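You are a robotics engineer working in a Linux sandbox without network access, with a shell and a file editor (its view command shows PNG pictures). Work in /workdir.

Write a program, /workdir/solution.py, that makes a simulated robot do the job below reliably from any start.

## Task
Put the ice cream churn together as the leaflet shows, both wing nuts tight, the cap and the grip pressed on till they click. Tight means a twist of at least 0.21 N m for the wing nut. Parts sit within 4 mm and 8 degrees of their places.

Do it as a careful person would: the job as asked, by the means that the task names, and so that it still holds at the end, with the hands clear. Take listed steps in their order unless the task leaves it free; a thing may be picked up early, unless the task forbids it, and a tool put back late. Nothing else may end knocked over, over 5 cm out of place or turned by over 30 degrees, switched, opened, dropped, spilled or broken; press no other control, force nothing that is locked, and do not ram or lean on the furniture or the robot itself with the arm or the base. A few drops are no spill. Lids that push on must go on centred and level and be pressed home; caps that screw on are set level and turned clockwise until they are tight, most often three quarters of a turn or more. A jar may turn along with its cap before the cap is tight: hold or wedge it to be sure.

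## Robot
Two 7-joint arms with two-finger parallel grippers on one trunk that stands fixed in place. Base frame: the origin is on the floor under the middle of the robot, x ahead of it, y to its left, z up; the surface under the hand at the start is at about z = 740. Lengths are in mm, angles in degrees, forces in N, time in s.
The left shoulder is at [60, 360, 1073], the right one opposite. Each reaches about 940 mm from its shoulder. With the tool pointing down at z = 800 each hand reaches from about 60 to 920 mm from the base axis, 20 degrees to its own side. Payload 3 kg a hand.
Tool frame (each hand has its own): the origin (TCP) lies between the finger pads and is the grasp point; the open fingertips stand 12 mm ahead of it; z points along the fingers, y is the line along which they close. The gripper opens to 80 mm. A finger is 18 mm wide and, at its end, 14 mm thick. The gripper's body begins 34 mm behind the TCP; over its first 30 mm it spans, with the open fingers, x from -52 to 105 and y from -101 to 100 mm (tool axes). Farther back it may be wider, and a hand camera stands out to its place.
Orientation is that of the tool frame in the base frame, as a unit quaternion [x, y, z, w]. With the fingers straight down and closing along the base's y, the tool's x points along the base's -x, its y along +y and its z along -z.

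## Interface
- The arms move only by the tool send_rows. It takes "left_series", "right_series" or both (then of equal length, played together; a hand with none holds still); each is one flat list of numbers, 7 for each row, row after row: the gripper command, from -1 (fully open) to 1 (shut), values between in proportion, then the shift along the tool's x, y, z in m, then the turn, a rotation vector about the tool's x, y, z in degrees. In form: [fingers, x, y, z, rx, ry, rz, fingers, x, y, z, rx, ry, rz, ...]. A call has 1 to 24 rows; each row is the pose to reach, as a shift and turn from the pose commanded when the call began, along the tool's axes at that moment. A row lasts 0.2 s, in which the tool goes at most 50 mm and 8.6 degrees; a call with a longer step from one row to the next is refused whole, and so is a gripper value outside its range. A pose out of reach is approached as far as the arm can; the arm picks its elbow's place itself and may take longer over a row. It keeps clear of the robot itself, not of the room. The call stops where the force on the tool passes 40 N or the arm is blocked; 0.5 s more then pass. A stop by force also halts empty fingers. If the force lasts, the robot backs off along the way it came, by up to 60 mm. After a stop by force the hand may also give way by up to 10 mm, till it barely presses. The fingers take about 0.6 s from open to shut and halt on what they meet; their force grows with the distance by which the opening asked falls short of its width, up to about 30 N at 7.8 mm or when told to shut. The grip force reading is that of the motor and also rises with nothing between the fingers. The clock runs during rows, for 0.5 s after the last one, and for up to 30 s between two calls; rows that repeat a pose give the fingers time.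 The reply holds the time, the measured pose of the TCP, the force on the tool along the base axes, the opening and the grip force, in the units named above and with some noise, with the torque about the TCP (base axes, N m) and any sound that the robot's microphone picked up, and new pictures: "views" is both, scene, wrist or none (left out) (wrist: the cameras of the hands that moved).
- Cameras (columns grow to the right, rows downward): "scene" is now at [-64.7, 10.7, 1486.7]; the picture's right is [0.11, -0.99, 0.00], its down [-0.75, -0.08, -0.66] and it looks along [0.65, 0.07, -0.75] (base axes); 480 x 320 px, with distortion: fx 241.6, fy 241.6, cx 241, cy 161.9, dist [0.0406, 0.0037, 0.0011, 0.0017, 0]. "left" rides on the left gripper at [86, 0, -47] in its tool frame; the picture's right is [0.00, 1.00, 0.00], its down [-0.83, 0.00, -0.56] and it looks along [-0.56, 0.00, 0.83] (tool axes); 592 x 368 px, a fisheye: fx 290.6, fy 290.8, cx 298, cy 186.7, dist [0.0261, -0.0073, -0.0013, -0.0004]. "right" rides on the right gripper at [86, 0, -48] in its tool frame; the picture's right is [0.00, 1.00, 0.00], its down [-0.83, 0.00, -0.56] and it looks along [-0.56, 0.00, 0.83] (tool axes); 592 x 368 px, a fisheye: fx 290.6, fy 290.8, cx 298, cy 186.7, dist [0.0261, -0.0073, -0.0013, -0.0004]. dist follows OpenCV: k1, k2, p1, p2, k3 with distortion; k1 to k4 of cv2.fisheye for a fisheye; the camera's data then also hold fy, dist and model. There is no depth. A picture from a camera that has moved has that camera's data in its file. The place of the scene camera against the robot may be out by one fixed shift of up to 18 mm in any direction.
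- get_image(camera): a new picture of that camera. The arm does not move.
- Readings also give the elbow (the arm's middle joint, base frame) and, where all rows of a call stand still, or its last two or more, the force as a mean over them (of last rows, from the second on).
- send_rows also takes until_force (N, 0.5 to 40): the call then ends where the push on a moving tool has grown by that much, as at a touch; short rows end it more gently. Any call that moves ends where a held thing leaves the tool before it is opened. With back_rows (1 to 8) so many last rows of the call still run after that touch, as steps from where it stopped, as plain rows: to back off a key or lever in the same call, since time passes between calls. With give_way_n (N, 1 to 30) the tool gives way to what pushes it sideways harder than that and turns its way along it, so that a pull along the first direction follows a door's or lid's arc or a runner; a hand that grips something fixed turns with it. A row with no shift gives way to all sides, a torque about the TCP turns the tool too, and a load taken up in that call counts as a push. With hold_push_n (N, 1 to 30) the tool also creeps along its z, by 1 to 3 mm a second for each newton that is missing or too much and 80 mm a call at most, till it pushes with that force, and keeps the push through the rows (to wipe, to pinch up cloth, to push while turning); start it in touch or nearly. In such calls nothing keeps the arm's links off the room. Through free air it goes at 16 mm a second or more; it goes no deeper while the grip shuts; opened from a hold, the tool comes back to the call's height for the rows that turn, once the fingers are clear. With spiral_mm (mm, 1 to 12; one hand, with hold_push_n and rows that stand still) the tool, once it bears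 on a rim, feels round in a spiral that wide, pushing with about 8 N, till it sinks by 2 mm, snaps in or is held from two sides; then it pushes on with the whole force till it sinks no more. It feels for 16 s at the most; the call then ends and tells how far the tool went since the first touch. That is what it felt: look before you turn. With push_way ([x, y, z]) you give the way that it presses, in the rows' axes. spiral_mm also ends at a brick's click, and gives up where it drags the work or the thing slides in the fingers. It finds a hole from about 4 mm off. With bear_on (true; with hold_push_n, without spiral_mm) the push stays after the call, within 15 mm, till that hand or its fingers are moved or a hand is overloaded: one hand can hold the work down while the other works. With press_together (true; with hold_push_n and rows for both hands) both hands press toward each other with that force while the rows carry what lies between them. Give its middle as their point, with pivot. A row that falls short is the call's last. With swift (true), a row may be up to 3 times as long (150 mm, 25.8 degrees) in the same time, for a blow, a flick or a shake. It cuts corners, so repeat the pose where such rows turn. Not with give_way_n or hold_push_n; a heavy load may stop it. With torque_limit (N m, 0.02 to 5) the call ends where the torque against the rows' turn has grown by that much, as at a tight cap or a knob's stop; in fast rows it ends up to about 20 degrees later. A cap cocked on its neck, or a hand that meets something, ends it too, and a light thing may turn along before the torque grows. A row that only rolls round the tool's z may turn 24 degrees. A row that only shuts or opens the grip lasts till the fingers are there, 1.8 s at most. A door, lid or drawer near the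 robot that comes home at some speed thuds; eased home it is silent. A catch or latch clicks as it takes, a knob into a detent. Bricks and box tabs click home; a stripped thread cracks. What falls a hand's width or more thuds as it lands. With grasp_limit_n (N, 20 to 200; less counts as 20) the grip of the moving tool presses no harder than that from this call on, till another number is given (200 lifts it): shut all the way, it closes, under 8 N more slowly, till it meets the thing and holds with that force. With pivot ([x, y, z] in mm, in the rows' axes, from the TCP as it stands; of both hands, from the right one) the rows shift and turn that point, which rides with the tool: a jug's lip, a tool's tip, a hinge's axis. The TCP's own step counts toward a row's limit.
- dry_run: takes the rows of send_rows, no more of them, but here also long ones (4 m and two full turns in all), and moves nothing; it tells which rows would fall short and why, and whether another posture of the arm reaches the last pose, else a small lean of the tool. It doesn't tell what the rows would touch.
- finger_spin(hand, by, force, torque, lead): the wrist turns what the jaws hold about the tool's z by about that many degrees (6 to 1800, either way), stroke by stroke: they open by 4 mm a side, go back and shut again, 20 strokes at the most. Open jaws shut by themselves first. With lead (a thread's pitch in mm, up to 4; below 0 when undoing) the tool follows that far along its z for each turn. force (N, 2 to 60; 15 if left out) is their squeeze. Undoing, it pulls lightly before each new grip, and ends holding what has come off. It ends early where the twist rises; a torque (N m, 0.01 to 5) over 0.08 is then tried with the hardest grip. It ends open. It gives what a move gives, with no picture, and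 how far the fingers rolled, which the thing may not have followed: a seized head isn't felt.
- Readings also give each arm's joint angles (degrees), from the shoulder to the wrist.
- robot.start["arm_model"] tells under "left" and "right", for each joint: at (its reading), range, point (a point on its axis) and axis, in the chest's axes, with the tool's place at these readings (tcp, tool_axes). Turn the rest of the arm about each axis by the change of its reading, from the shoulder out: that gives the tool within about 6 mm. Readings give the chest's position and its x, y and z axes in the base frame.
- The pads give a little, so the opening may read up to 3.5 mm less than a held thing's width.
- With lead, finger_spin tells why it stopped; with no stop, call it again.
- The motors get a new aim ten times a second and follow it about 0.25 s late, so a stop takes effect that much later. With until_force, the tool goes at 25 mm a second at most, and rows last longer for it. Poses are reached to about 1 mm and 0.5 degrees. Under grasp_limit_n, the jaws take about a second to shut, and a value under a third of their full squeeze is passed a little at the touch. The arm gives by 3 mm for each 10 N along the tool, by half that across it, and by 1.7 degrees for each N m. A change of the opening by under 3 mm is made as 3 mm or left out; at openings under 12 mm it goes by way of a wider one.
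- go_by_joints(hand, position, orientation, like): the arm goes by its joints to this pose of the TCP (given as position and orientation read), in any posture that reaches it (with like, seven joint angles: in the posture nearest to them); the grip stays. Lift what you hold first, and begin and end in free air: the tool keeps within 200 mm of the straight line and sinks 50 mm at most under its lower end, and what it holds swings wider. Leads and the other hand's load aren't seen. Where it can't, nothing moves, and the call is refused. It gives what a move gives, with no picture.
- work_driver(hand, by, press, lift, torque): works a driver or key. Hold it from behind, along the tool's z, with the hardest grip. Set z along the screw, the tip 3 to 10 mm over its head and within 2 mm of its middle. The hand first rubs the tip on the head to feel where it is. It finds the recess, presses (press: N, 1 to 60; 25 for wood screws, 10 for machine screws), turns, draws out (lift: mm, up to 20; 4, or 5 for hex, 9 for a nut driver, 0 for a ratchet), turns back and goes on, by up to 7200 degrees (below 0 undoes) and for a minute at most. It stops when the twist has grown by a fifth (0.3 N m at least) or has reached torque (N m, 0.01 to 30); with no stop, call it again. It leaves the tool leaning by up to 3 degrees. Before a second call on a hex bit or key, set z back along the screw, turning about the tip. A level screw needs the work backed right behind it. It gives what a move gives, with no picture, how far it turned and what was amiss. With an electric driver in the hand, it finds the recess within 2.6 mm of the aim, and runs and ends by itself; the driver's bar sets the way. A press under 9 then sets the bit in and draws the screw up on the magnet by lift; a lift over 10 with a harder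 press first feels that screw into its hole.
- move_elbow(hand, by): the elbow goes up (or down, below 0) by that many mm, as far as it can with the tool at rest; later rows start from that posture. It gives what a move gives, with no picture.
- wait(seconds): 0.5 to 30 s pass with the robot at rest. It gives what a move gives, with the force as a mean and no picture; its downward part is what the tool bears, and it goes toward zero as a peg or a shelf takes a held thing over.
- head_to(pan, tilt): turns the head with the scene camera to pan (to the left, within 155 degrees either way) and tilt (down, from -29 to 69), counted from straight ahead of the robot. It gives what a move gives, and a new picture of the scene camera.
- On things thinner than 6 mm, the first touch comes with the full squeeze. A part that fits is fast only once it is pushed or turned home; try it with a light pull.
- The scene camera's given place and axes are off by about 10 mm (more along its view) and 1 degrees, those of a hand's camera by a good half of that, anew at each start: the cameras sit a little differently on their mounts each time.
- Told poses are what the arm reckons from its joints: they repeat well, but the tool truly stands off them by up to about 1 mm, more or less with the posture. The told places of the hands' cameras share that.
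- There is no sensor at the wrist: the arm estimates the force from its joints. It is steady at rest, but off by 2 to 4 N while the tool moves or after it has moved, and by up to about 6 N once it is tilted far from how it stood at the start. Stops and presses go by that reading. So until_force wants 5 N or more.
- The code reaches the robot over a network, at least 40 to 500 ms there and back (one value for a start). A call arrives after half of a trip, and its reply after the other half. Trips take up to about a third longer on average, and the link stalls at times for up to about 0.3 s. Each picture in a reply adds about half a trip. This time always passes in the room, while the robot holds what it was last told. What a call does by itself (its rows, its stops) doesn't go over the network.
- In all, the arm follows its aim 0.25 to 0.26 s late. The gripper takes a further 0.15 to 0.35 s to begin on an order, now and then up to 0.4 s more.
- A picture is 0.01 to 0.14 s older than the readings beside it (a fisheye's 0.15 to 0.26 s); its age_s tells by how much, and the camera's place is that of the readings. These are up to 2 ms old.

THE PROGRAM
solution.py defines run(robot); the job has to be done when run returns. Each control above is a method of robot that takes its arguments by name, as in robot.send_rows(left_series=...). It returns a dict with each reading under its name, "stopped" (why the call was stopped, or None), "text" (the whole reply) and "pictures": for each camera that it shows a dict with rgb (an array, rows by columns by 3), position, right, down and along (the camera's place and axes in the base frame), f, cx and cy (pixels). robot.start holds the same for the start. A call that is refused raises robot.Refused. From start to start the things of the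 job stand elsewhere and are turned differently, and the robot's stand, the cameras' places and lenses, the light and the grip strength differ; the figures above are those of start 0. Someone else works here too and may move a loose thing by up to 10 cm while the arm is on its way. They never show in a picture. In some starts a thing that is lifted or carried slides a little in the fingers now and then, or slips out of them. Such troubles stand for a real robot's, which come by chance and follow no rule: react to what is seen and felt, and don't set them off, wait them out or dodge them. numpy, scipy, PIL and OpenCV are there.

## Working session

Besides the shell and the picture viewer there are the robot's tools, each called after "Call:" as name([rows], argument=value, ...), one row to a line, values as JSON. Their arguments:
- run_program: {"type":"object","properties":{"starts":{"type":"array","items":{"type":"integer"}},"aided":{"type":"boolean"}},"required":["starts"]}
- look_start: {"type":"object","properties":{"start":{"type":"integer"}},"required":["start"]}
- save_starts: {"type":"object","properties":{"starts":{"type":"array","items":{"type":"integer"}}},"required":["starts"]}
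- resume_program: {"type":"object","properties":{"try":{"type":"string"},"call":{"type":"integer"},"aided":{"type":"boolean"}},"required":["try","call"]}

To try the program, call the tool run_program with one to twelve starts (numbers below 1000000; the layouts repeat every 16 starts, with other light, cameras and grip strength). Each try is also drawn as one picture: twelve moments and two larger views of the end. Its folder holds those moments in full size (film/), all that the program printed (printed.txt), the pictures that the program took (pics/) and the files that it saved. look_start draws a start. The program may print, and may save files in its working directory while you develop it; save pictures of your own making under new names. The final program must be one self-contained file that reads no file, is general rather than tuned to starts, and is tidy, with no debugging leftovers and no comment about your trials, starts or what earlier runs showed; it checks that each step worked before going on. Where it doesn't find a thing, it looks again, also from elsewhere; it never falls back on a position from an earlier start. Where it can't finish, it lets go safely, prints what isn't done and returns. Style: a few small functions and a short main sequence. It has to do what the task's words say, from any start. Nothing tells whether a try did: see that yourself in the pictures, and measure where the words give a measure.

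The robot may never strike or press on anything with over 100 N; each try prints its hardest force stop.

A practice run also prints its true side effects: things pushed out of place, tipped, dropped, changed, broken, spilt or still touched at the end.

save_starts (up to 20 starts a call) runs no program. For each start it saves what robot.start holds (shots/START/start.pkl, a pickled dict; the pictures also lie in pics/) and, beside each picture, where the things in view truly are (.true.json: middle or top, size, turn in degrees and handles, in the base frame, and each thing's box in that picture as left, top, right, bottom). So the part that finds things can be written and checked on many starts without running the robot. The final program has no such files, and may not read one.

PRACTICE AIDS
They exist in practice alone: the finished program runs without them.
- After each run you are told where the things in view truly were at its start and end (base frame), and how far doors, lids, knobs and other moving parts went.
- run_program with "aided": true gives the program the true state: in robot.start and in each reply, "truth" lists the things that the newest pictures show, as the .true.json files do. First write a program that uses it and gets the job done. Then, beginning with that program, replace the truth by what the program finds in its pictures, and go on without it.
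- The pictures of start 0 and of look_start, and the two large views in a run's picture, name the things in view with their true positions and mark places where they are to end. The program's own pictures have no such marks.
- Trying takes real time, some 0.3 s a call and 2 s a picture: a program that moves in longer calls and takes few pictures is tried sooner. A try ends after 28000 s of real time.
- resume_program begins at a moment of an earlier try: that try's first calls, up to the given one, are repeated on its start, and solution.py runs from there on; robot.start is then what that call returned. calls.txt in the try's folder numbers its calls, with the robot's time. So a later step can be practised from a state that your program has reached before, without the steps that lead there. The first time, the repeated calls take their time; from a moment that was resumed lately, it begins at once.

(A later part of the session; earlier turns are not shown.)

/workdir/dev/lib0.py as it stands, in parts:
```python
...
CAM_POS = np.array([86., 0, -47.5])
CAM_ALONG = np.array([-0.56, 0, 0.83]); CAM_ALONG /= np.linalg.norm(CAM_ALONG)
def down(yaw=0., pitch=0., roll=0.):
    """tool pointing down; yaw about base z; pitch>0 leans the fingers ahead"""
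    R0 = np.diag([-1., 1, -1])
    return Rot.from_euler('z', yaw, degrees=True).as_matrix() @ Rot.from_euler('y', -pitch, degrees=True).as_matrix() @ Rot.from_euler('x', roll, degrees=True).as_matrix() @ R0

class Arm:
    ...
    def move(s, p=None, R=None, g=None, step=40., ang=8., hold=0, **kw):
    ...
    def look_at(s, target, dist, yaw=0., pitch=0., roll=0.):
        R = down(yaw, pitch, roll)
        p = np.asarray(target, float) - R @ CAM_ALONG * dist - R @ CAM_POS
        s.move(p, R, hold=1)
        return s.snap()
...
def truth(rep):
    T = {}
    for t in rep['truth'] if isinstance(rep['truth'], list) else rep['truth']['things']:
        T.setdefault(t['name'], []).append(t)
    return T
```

View /tmp/a.png

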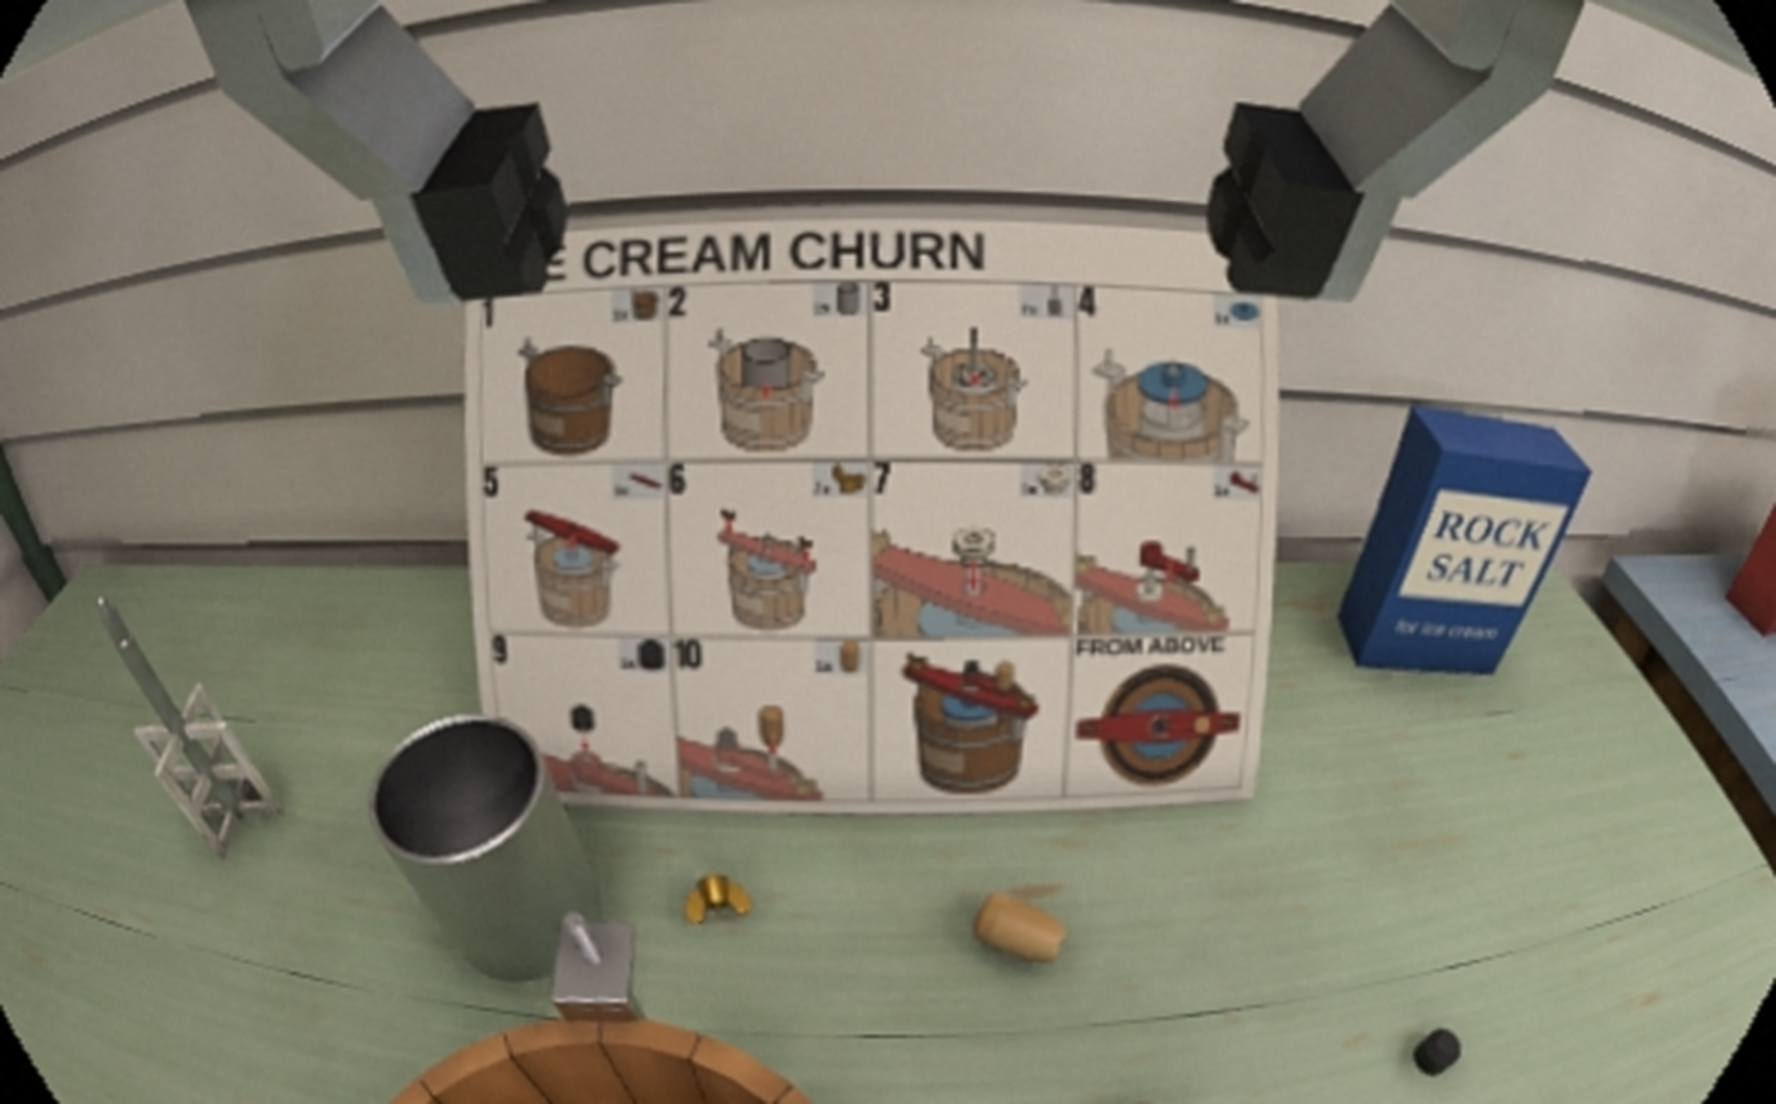

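```bash
cd /workdir; python3 -c "
from PIL import Image
import glob
fs=sorted(glob.glob('runs/003_start0/pics/*_left.png'))[3:]
W=Image.new('RGB',(640*3,560*2))
for i,f in enumerate(fs):
    im=Image.open(f).rotate(180).crop((296-160,184-120,296+160,184+160)).resize((640,560),Image.LANCZOS)
    W.paste(im,((i//2)*640,(i%2)*560))
W.save('/tmp/a.png')
"
```

```text
(no output)
```

View /tmp/a.png

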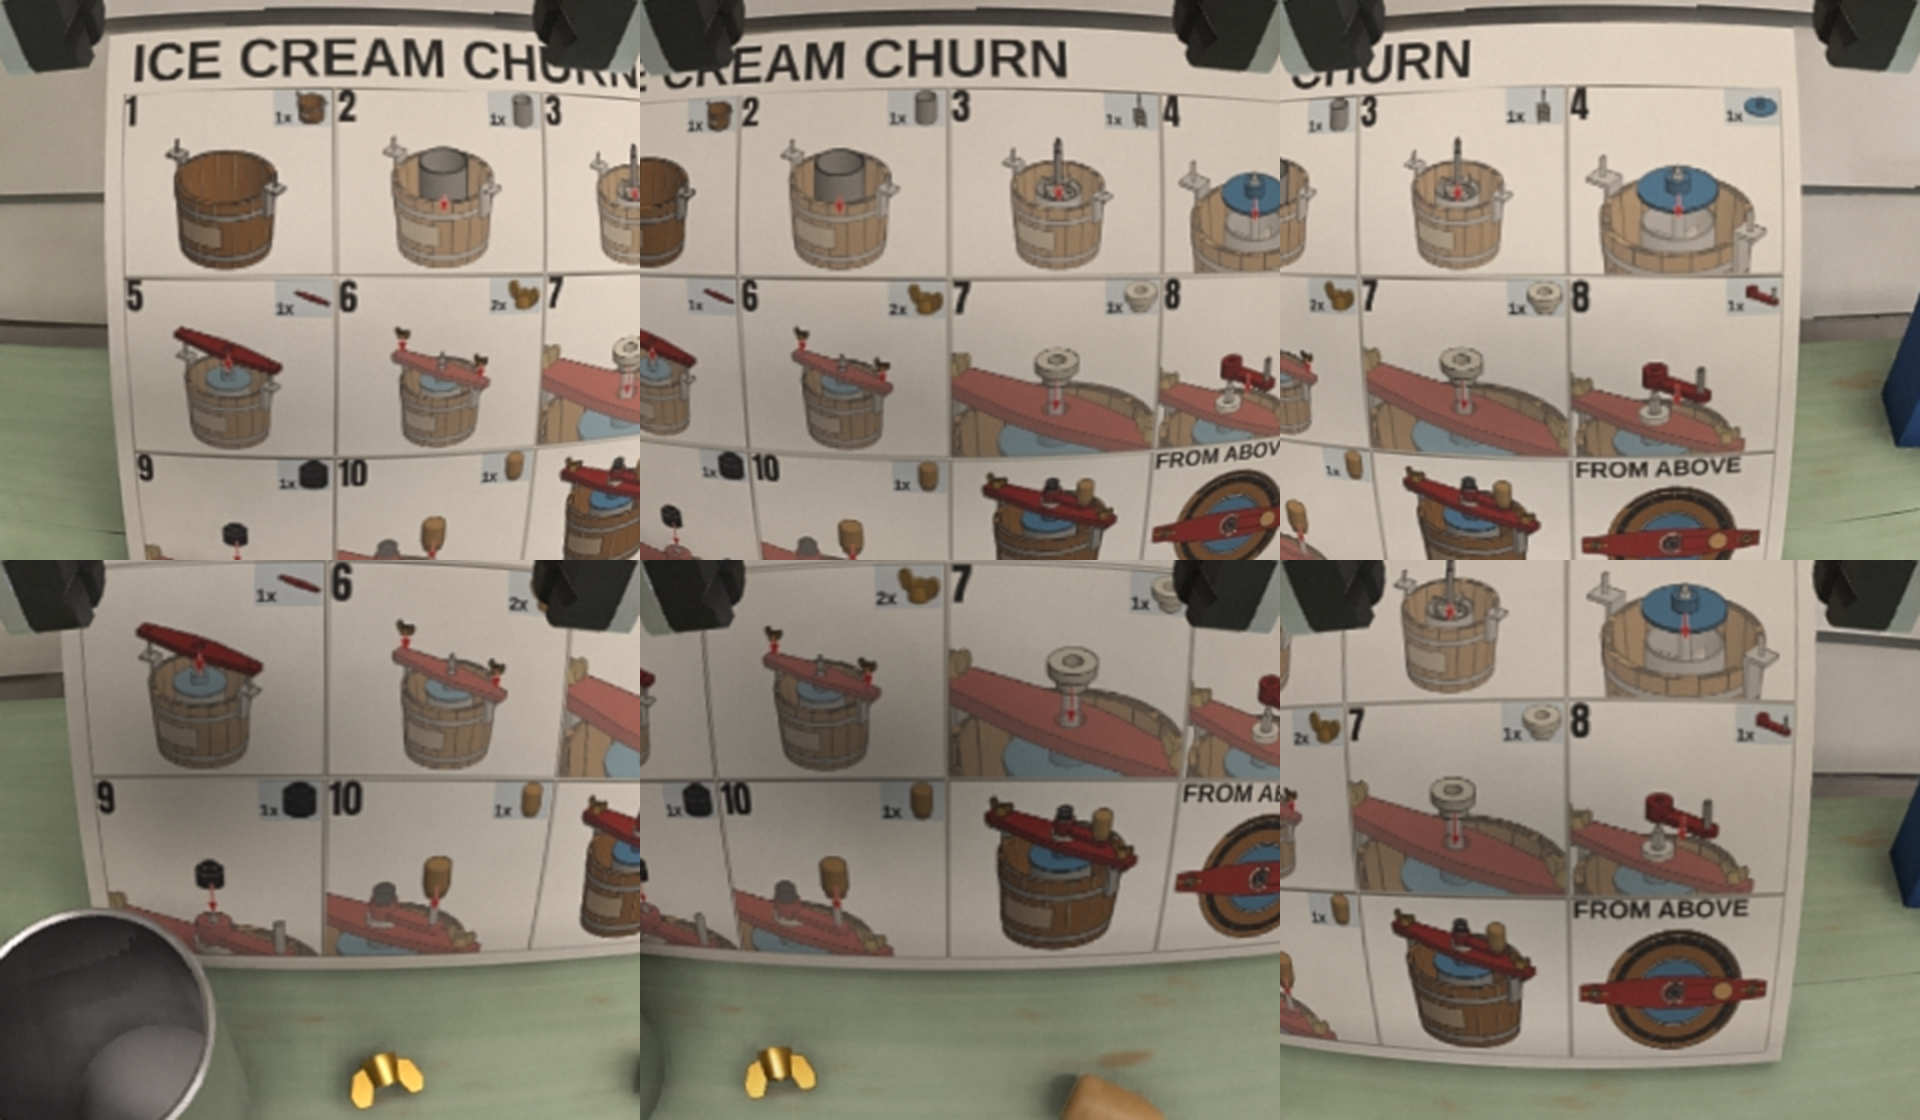

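```bash
cd /workdir/dev && cat > e2.py <<'EOF'
def run(robot):
    T = truth(robot.start)
    L = Arm(robot, 'left'); Rr = Arm(robot, 'right')
    out = {}
    def shoot(A, name, c, views, safe=1000):
        A.move([A.p[0], A.p[1], max(A.p[2], safe)])
        first = True
        for (dist, yaw, pitch) in views:
            if first:
                R = down(yaw, pitch)
                p = np.asarray(c, float) - R @ CAM_ALONG * dist - R @ CAM_POS
                A.move([p[0], p[1], max(p[2], safe)], R); first = False
            pic = A.look_at(c, dist, yaw, pitch)
            out.setdefault(name, []).append(pic)
            print(name, A.p, A.q)
    shoot(L, 'dasher', [700, 299, 900], [(125, 0, 0), (125, -60, 0), (130, 0, -30), (140, 0, 25)])
    shoot(L, 'dasher_b', [700, 299, 790], [(210, 0, 25), (210, -40, 25)])
    shoot(L, 'lid', [456, 299, 755], [(130, 0, -30), (130, 0, 0), (150, 0, 25)])
    shoot(L, 'bush', [431, 108, 752], [(125, 60, -25), (125, 60, 0), (150, 30, 20)])
    shoot(L, 'nut', [753, 19, 746], [(120, -60, -25), (120, -60, 0), (120, -100, 0)])
    L.move([L.p[0], L.p[1], 1050]); L.move([500, 400, 1050], down())
    shoot(Rr, 'crank', [737, -330, 760], [(130, 0, -30), (130, 0, 0), (130, 60, 0), (150, 0, 25)])
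    shoot(Rr, 'grip', [703, -461, 752], [(120, 0, -30), (120, 0, 0), (140, -19, 20), (140, 70, 20), (130, -130, 10)])
    shoot(Rr, 'cap', [617, -247, 750], [(120, 60, -20), (120, 60, 0)])
    shoot(Rr, 'yoke', [482, -420, 752], [(170, 90, -20), (150, 90, 0)])
    shoot(Rr, 'can', [630, -49, 845], [(180, 0, -34), (170, 0, -10)], 1050)
    shoot(Rr, 'tub', [456, -152, 880], [(200, 0, -34), (200, 0, -10), (230, 0, 10), (230, 80, 0)], 1050)
    pickle.dump(out, open('close.pkl', 'wb'))
EOF
cat lib0.py e2.py > ../solution.py
```

```text
(no output)
```

Call:
run_program(starts=[13], aided=true)

```text
start 13: the program ran to its end; ended at 128 s after 92 calls; force stops 0; side effects: none; picture: runs/004_start13/film.png
truly, at the start (base frame, mm): churn tub middle [456.0, -152.0, 822.0], turned -99.0 degrees; cream can middle [630.0, -49.0, 792.0], turned -176.0 degrees; churn dasher middle [700.0, 299.0, 824.0], turned -126.0 degrees; can lid middle [456.0, 299.0, 752.0], turned 108.0 degrees; churn yoke middle [482.0, -420.0, 746.0], turned 176.0 degrees; bearing bush middle [431.0, 108.0, 750.0], turned 36.0 degrees; churn crank middle [737.0, -330.0, 759.0], turned 100.0 degrees; wing nut middle [753.0, 19.0, 746.0], turned -146.0 degrees; wing nut middle [556.0, -347.0, 746.0], turned -97.0 degrees; shaft cap middle [617.0, -247.0, 748.0], turned -72.0 degrees; crank grip middle [703.0, -461.0, 752.0], turned 161.0 degrees
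truly, at the end (base frame, mm): churn tub middle [456.0, -152.0, 822.0], turned -99.0 degrees; cream can middle [624.0, -45.0, 792.0], turned -169.0 degrees; churn dasher middle [700.0, 299.0, 824.0], turned -126.0 degrees; can lid middle [456.0, 299.0, 752.0], turned 108.0 degrees; churn yoke middle [482.0, -420.0, 746.0], turned 176.0 degrees; bearing bush middle [454.0, 159.0, 750.0], turned 37.0 degrees; churn crank middle [737.0, -330.0, 759.0], turned 100.0 degrees; wing nut middle [753.0, 19.0, 746.0], turned -146.0 degrees; wing nut middle [556.0, -347.0, 746.0], turned -97.0 degrees; shaft cap middle [617.0, -247.0, 748.0], turned -72.0 degrees; crank grip middle [703.0, -461.0, 752.0], turned 161.0 degrees
dasher [715.8 299.7 956. ] [ 13.4  26.   -9.3 100.4   5.   54.    2.1]
dasher [707.8 285.1 955.7] [  6.1  24.6   0.6 102.1  -0.6  53.2 -53.1]
dasher [741.8 298.8 945.1] [  6.8  63.1  -6.8  35.4   7.8 111.5   3.1]
dasher [677.7 298.8 966.6] [ 21.4  12.8 -15.5 128.5   0.6  14.5   6.8]
dasher_b [618.1 298.4 892.1] [ 19.   15.  -12.  140.8   0.5  -0.5   7.4]
dasher_b [637.6 351.7 891.2] [-46.4  23.2  45.  133.9   7.3  11.9 -52.9]
lid [497.5 298.4 799.5] [-37.9  36.   44.  124.7 -23.4  62.   24.2]
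lid [469.2 299.5 816. ] [-43.7  16.6  45.2 151.2 -35.7  20.4  33.9]
lid [425.7 298.8 825.6] [ -67.1   17.7   62.7  155.5 -125.9   15.   115.5]
bush [449.6 141.5 795.7] [-29.8  29.9  48.7 144.1   6.1  21.7  70.2]
bush [438.8 122.2 807.6] [  8.3  16.9  20.5 146.3 -17.5  18.6 104.9]
bush [410.   95.9 825.3] [ 47.1  11.8 -10.3 148.1 -54.6  20.2 118.7]
nut [703.9   7.5 990.4] [ 33.5  65.7  -7.9  24.4  -2.3 105.9 -14. ]
nut [762.2   3.7 797.6] [ 28.2  67.8  -2.4  50.9   2.3  61.7 -34. ]
nut [750.  -0. 798.] [ 25.2  64.    4.1  57.9  -4.5  58.  -70.5]
crank [ 754.2 -337.8  943.1] [  0.7  68.    3.2  26.5  -2.  113.4   2.4]
crank [ 749.6 -329.3  820.1] [ 1.4 43.3  1.3 92.8 -0.9 44.1  3. ]
crank [ 744.1 -318.5  820.5] [ -7.1  43.2  12.2  94.  -12.5  44.1 -49. ]
crank [ 706.6 -330.7  831. ] [ 5.600e+00  3.310e+01 -2.500e+00  1.218e+02  3.100e+00 -1.000e-01
  7.000e-01]
grip [ 743.1 -460.6  786.7] [ -5.2  77.6  -6.   32.1   1.8 100.   -8.1]
grip [ 724.3 -461.5  804.7] [ -4.2  42.4  -4.9  97.4   4.9  40.7 -11.4]
grip [ 687.1 -455.7  818.5] [  3.7  33.6 -10.8 121.3   9.4   6.1   5.2]
grip [ 697.7 -476.4  818.8] [-47.7  44.9  36.5 105.8  -8.2  36.  -83.2]
grip [ 701.9 -462.2  813.9] [ -46.7   53.8   47.9   95.5  -53.8   62.  -207. ]
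cap [ 635.  -216.4  792.2] [-18.3  48.7  40.9 101.3 -48.7  65.9 -12.9]
cap [ 626.5 -230.8  802.5] [-34.2  44.3  47.  116.4 -49.7  41.8 -15.5]
yoke [ 481.3 -396.5  843.3] [-69.7  20.1  65.8 146.5 -63.4  43.4 -40.7]
yoke [ 482.2 -418.3  829.8] [-83.1  29.6  66.6 146.9 -56.2  33.4 -58.2]
can [671.1 -54.2 956.7] [-147.8  -71.4  138.4   25.    48.9  121.5   17.6]
can [636.8 -49.1 938.9] [-108.7  -48.7  120.9   89.6   44.7   77.6    2.9]
tub [ 500.3 -152.1  992.9] [-99.3 -32.5 110.6 108.4  32.7  97.5  -2.2]
tub [ 451.4 -151.5 1001.1] [-50.4 -28.1  72.8 135.1  32.6  68.2   2. ]
tub [ 389.4 -152.  1013.5] [-23.9 -49.9  58.9 154.9  46.3  55.3  -0.7]
tub [ 448.5 -194.4 1022.7] [-24.5 -25.9  46.4 144.7  21.9  56.2 -73.7]
```

```bash
cd /workdir; cat > dev/view.py <<'EOF'
import pickle, sys, numpy as np
from PIL import Image
def sheet(ims, cols, out='/tmp/a.png'):
    w=max(i.width for i in ims); h=max(i.height for i in ims)
    W=Image.new('RGB',(w*cols,h*((len(ims)+cols-1)//cols)))
    for k,i in enumerate(ims): W.paste(i,((k%cols)*w,(k//cols)*h))
    W.save(out)
def crop(rgb, r, z, c=(298,187), rot=True):
    im=Image.fromarray(rgb).crop((c[0]-r,c[1]-r,c[0]+r,c[1]+r)).resize((int(2*r*z),int(2*r*z)),Image.BICUBIC)
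    return im.rotate(180) if rot else im
EOF
python3 -c "
import sys; sys.path.insert(0,'dev')
from view import *
o=pickle.load(open('runs/004_start13/close.pkl','rb'))
sheet([crop(p['rgb'],60,4) for p in o['dasher']]+[crop(p['rgb'],120,2) for p in o['dasher_b']]+[crop(p['rgb'],120,2) for p in o['lid'][:2]],4)
"
```

```text
(no output)
```

View /tmp/a.png

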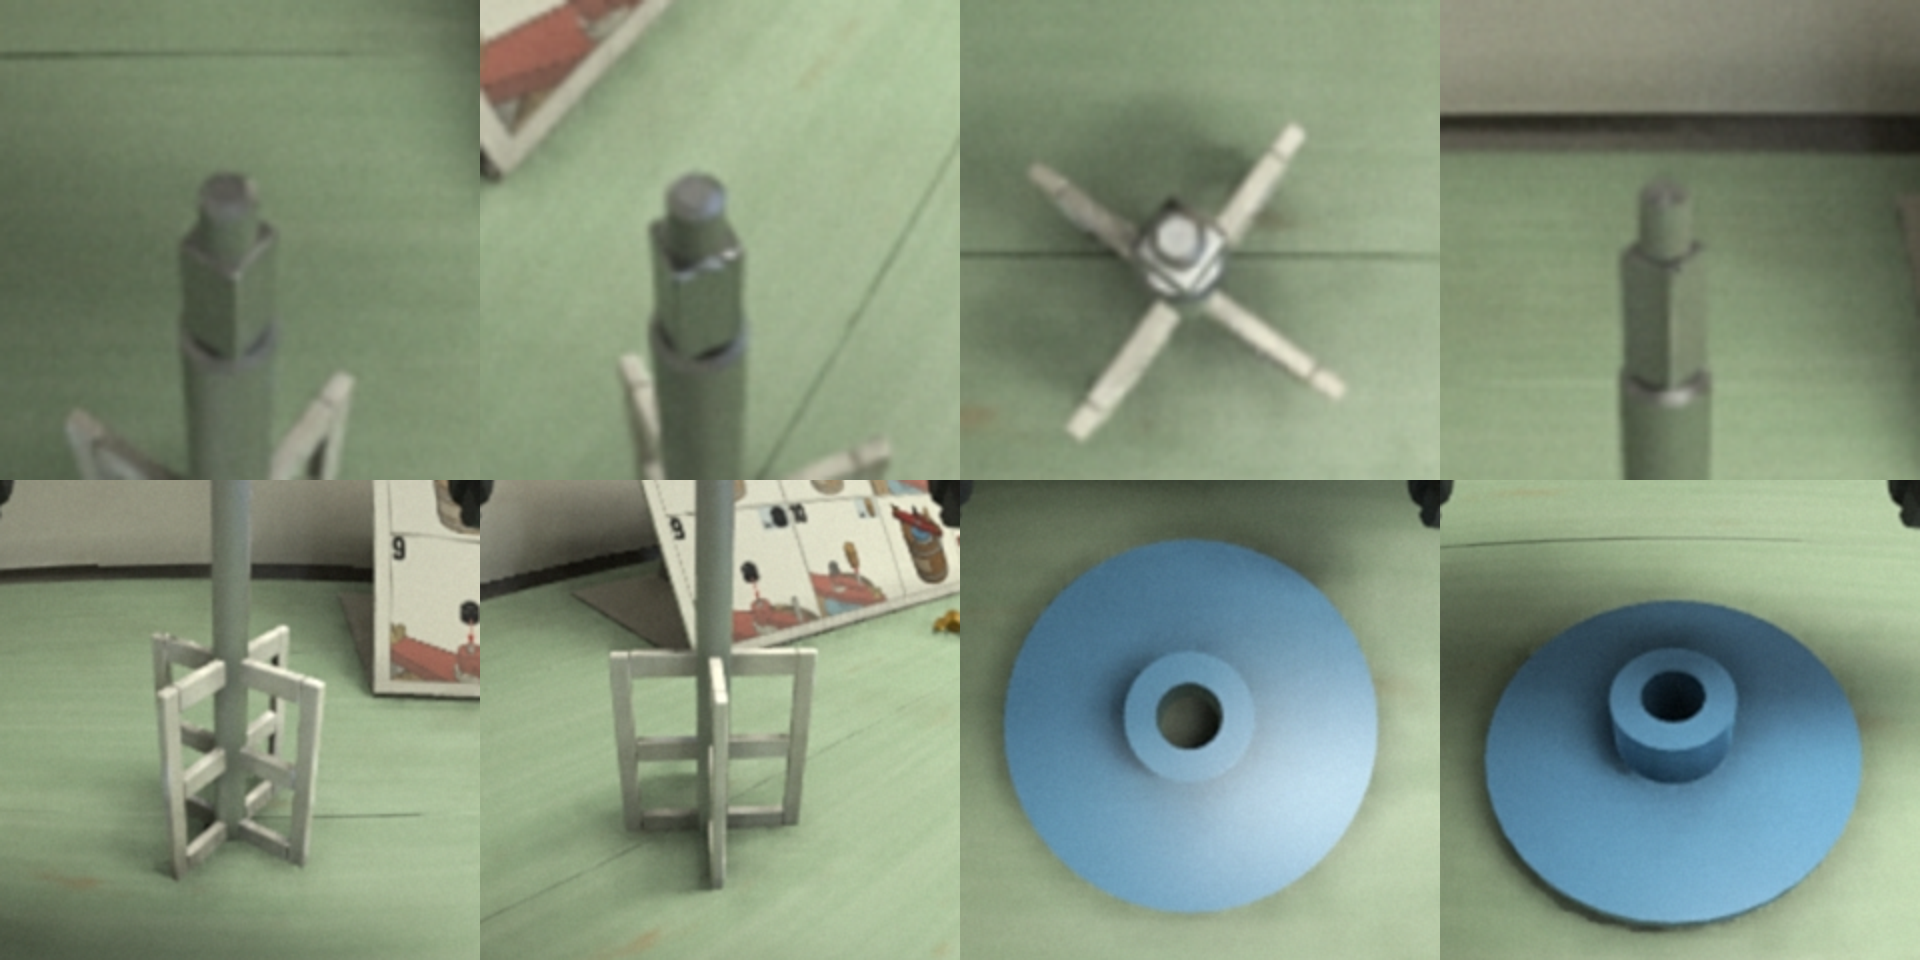

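```bash
cd /workdir; python3 -c "
import sys; sys.path.insert(0,'dev')
from view import *
o=pickle.load(open('runs/004_start13/close.pkl','rb'))
ims=[crop(o['lid'][2]['rgb'],120,2)]+[crop(p['rgb'],120,2) for p in o['bush'][:3]]+[crop(p['rgb'],60,4) for p in o['nut'][1:]]+[crop(p['rgb'],60,4) for p in o['cap']]+[crop(p['rgb'],120,2) for p in o['crank']]
sheet(ims,4)
ims=[crop(p['rgb'],80,3) for p in o['grip']]+[crop(p['rgb'],120,2) for p in o['can']]
sheet(ims,4,'/tmp/b.png')
ims=[Image.fromarray(p['rgb']).rotate(180).resize((888,552),Image.BICUBIC) for p in o['yoke']+o['tub']]
sheet(ims,2,'/tmp/c.png')
"
```

```text
(no output)
```

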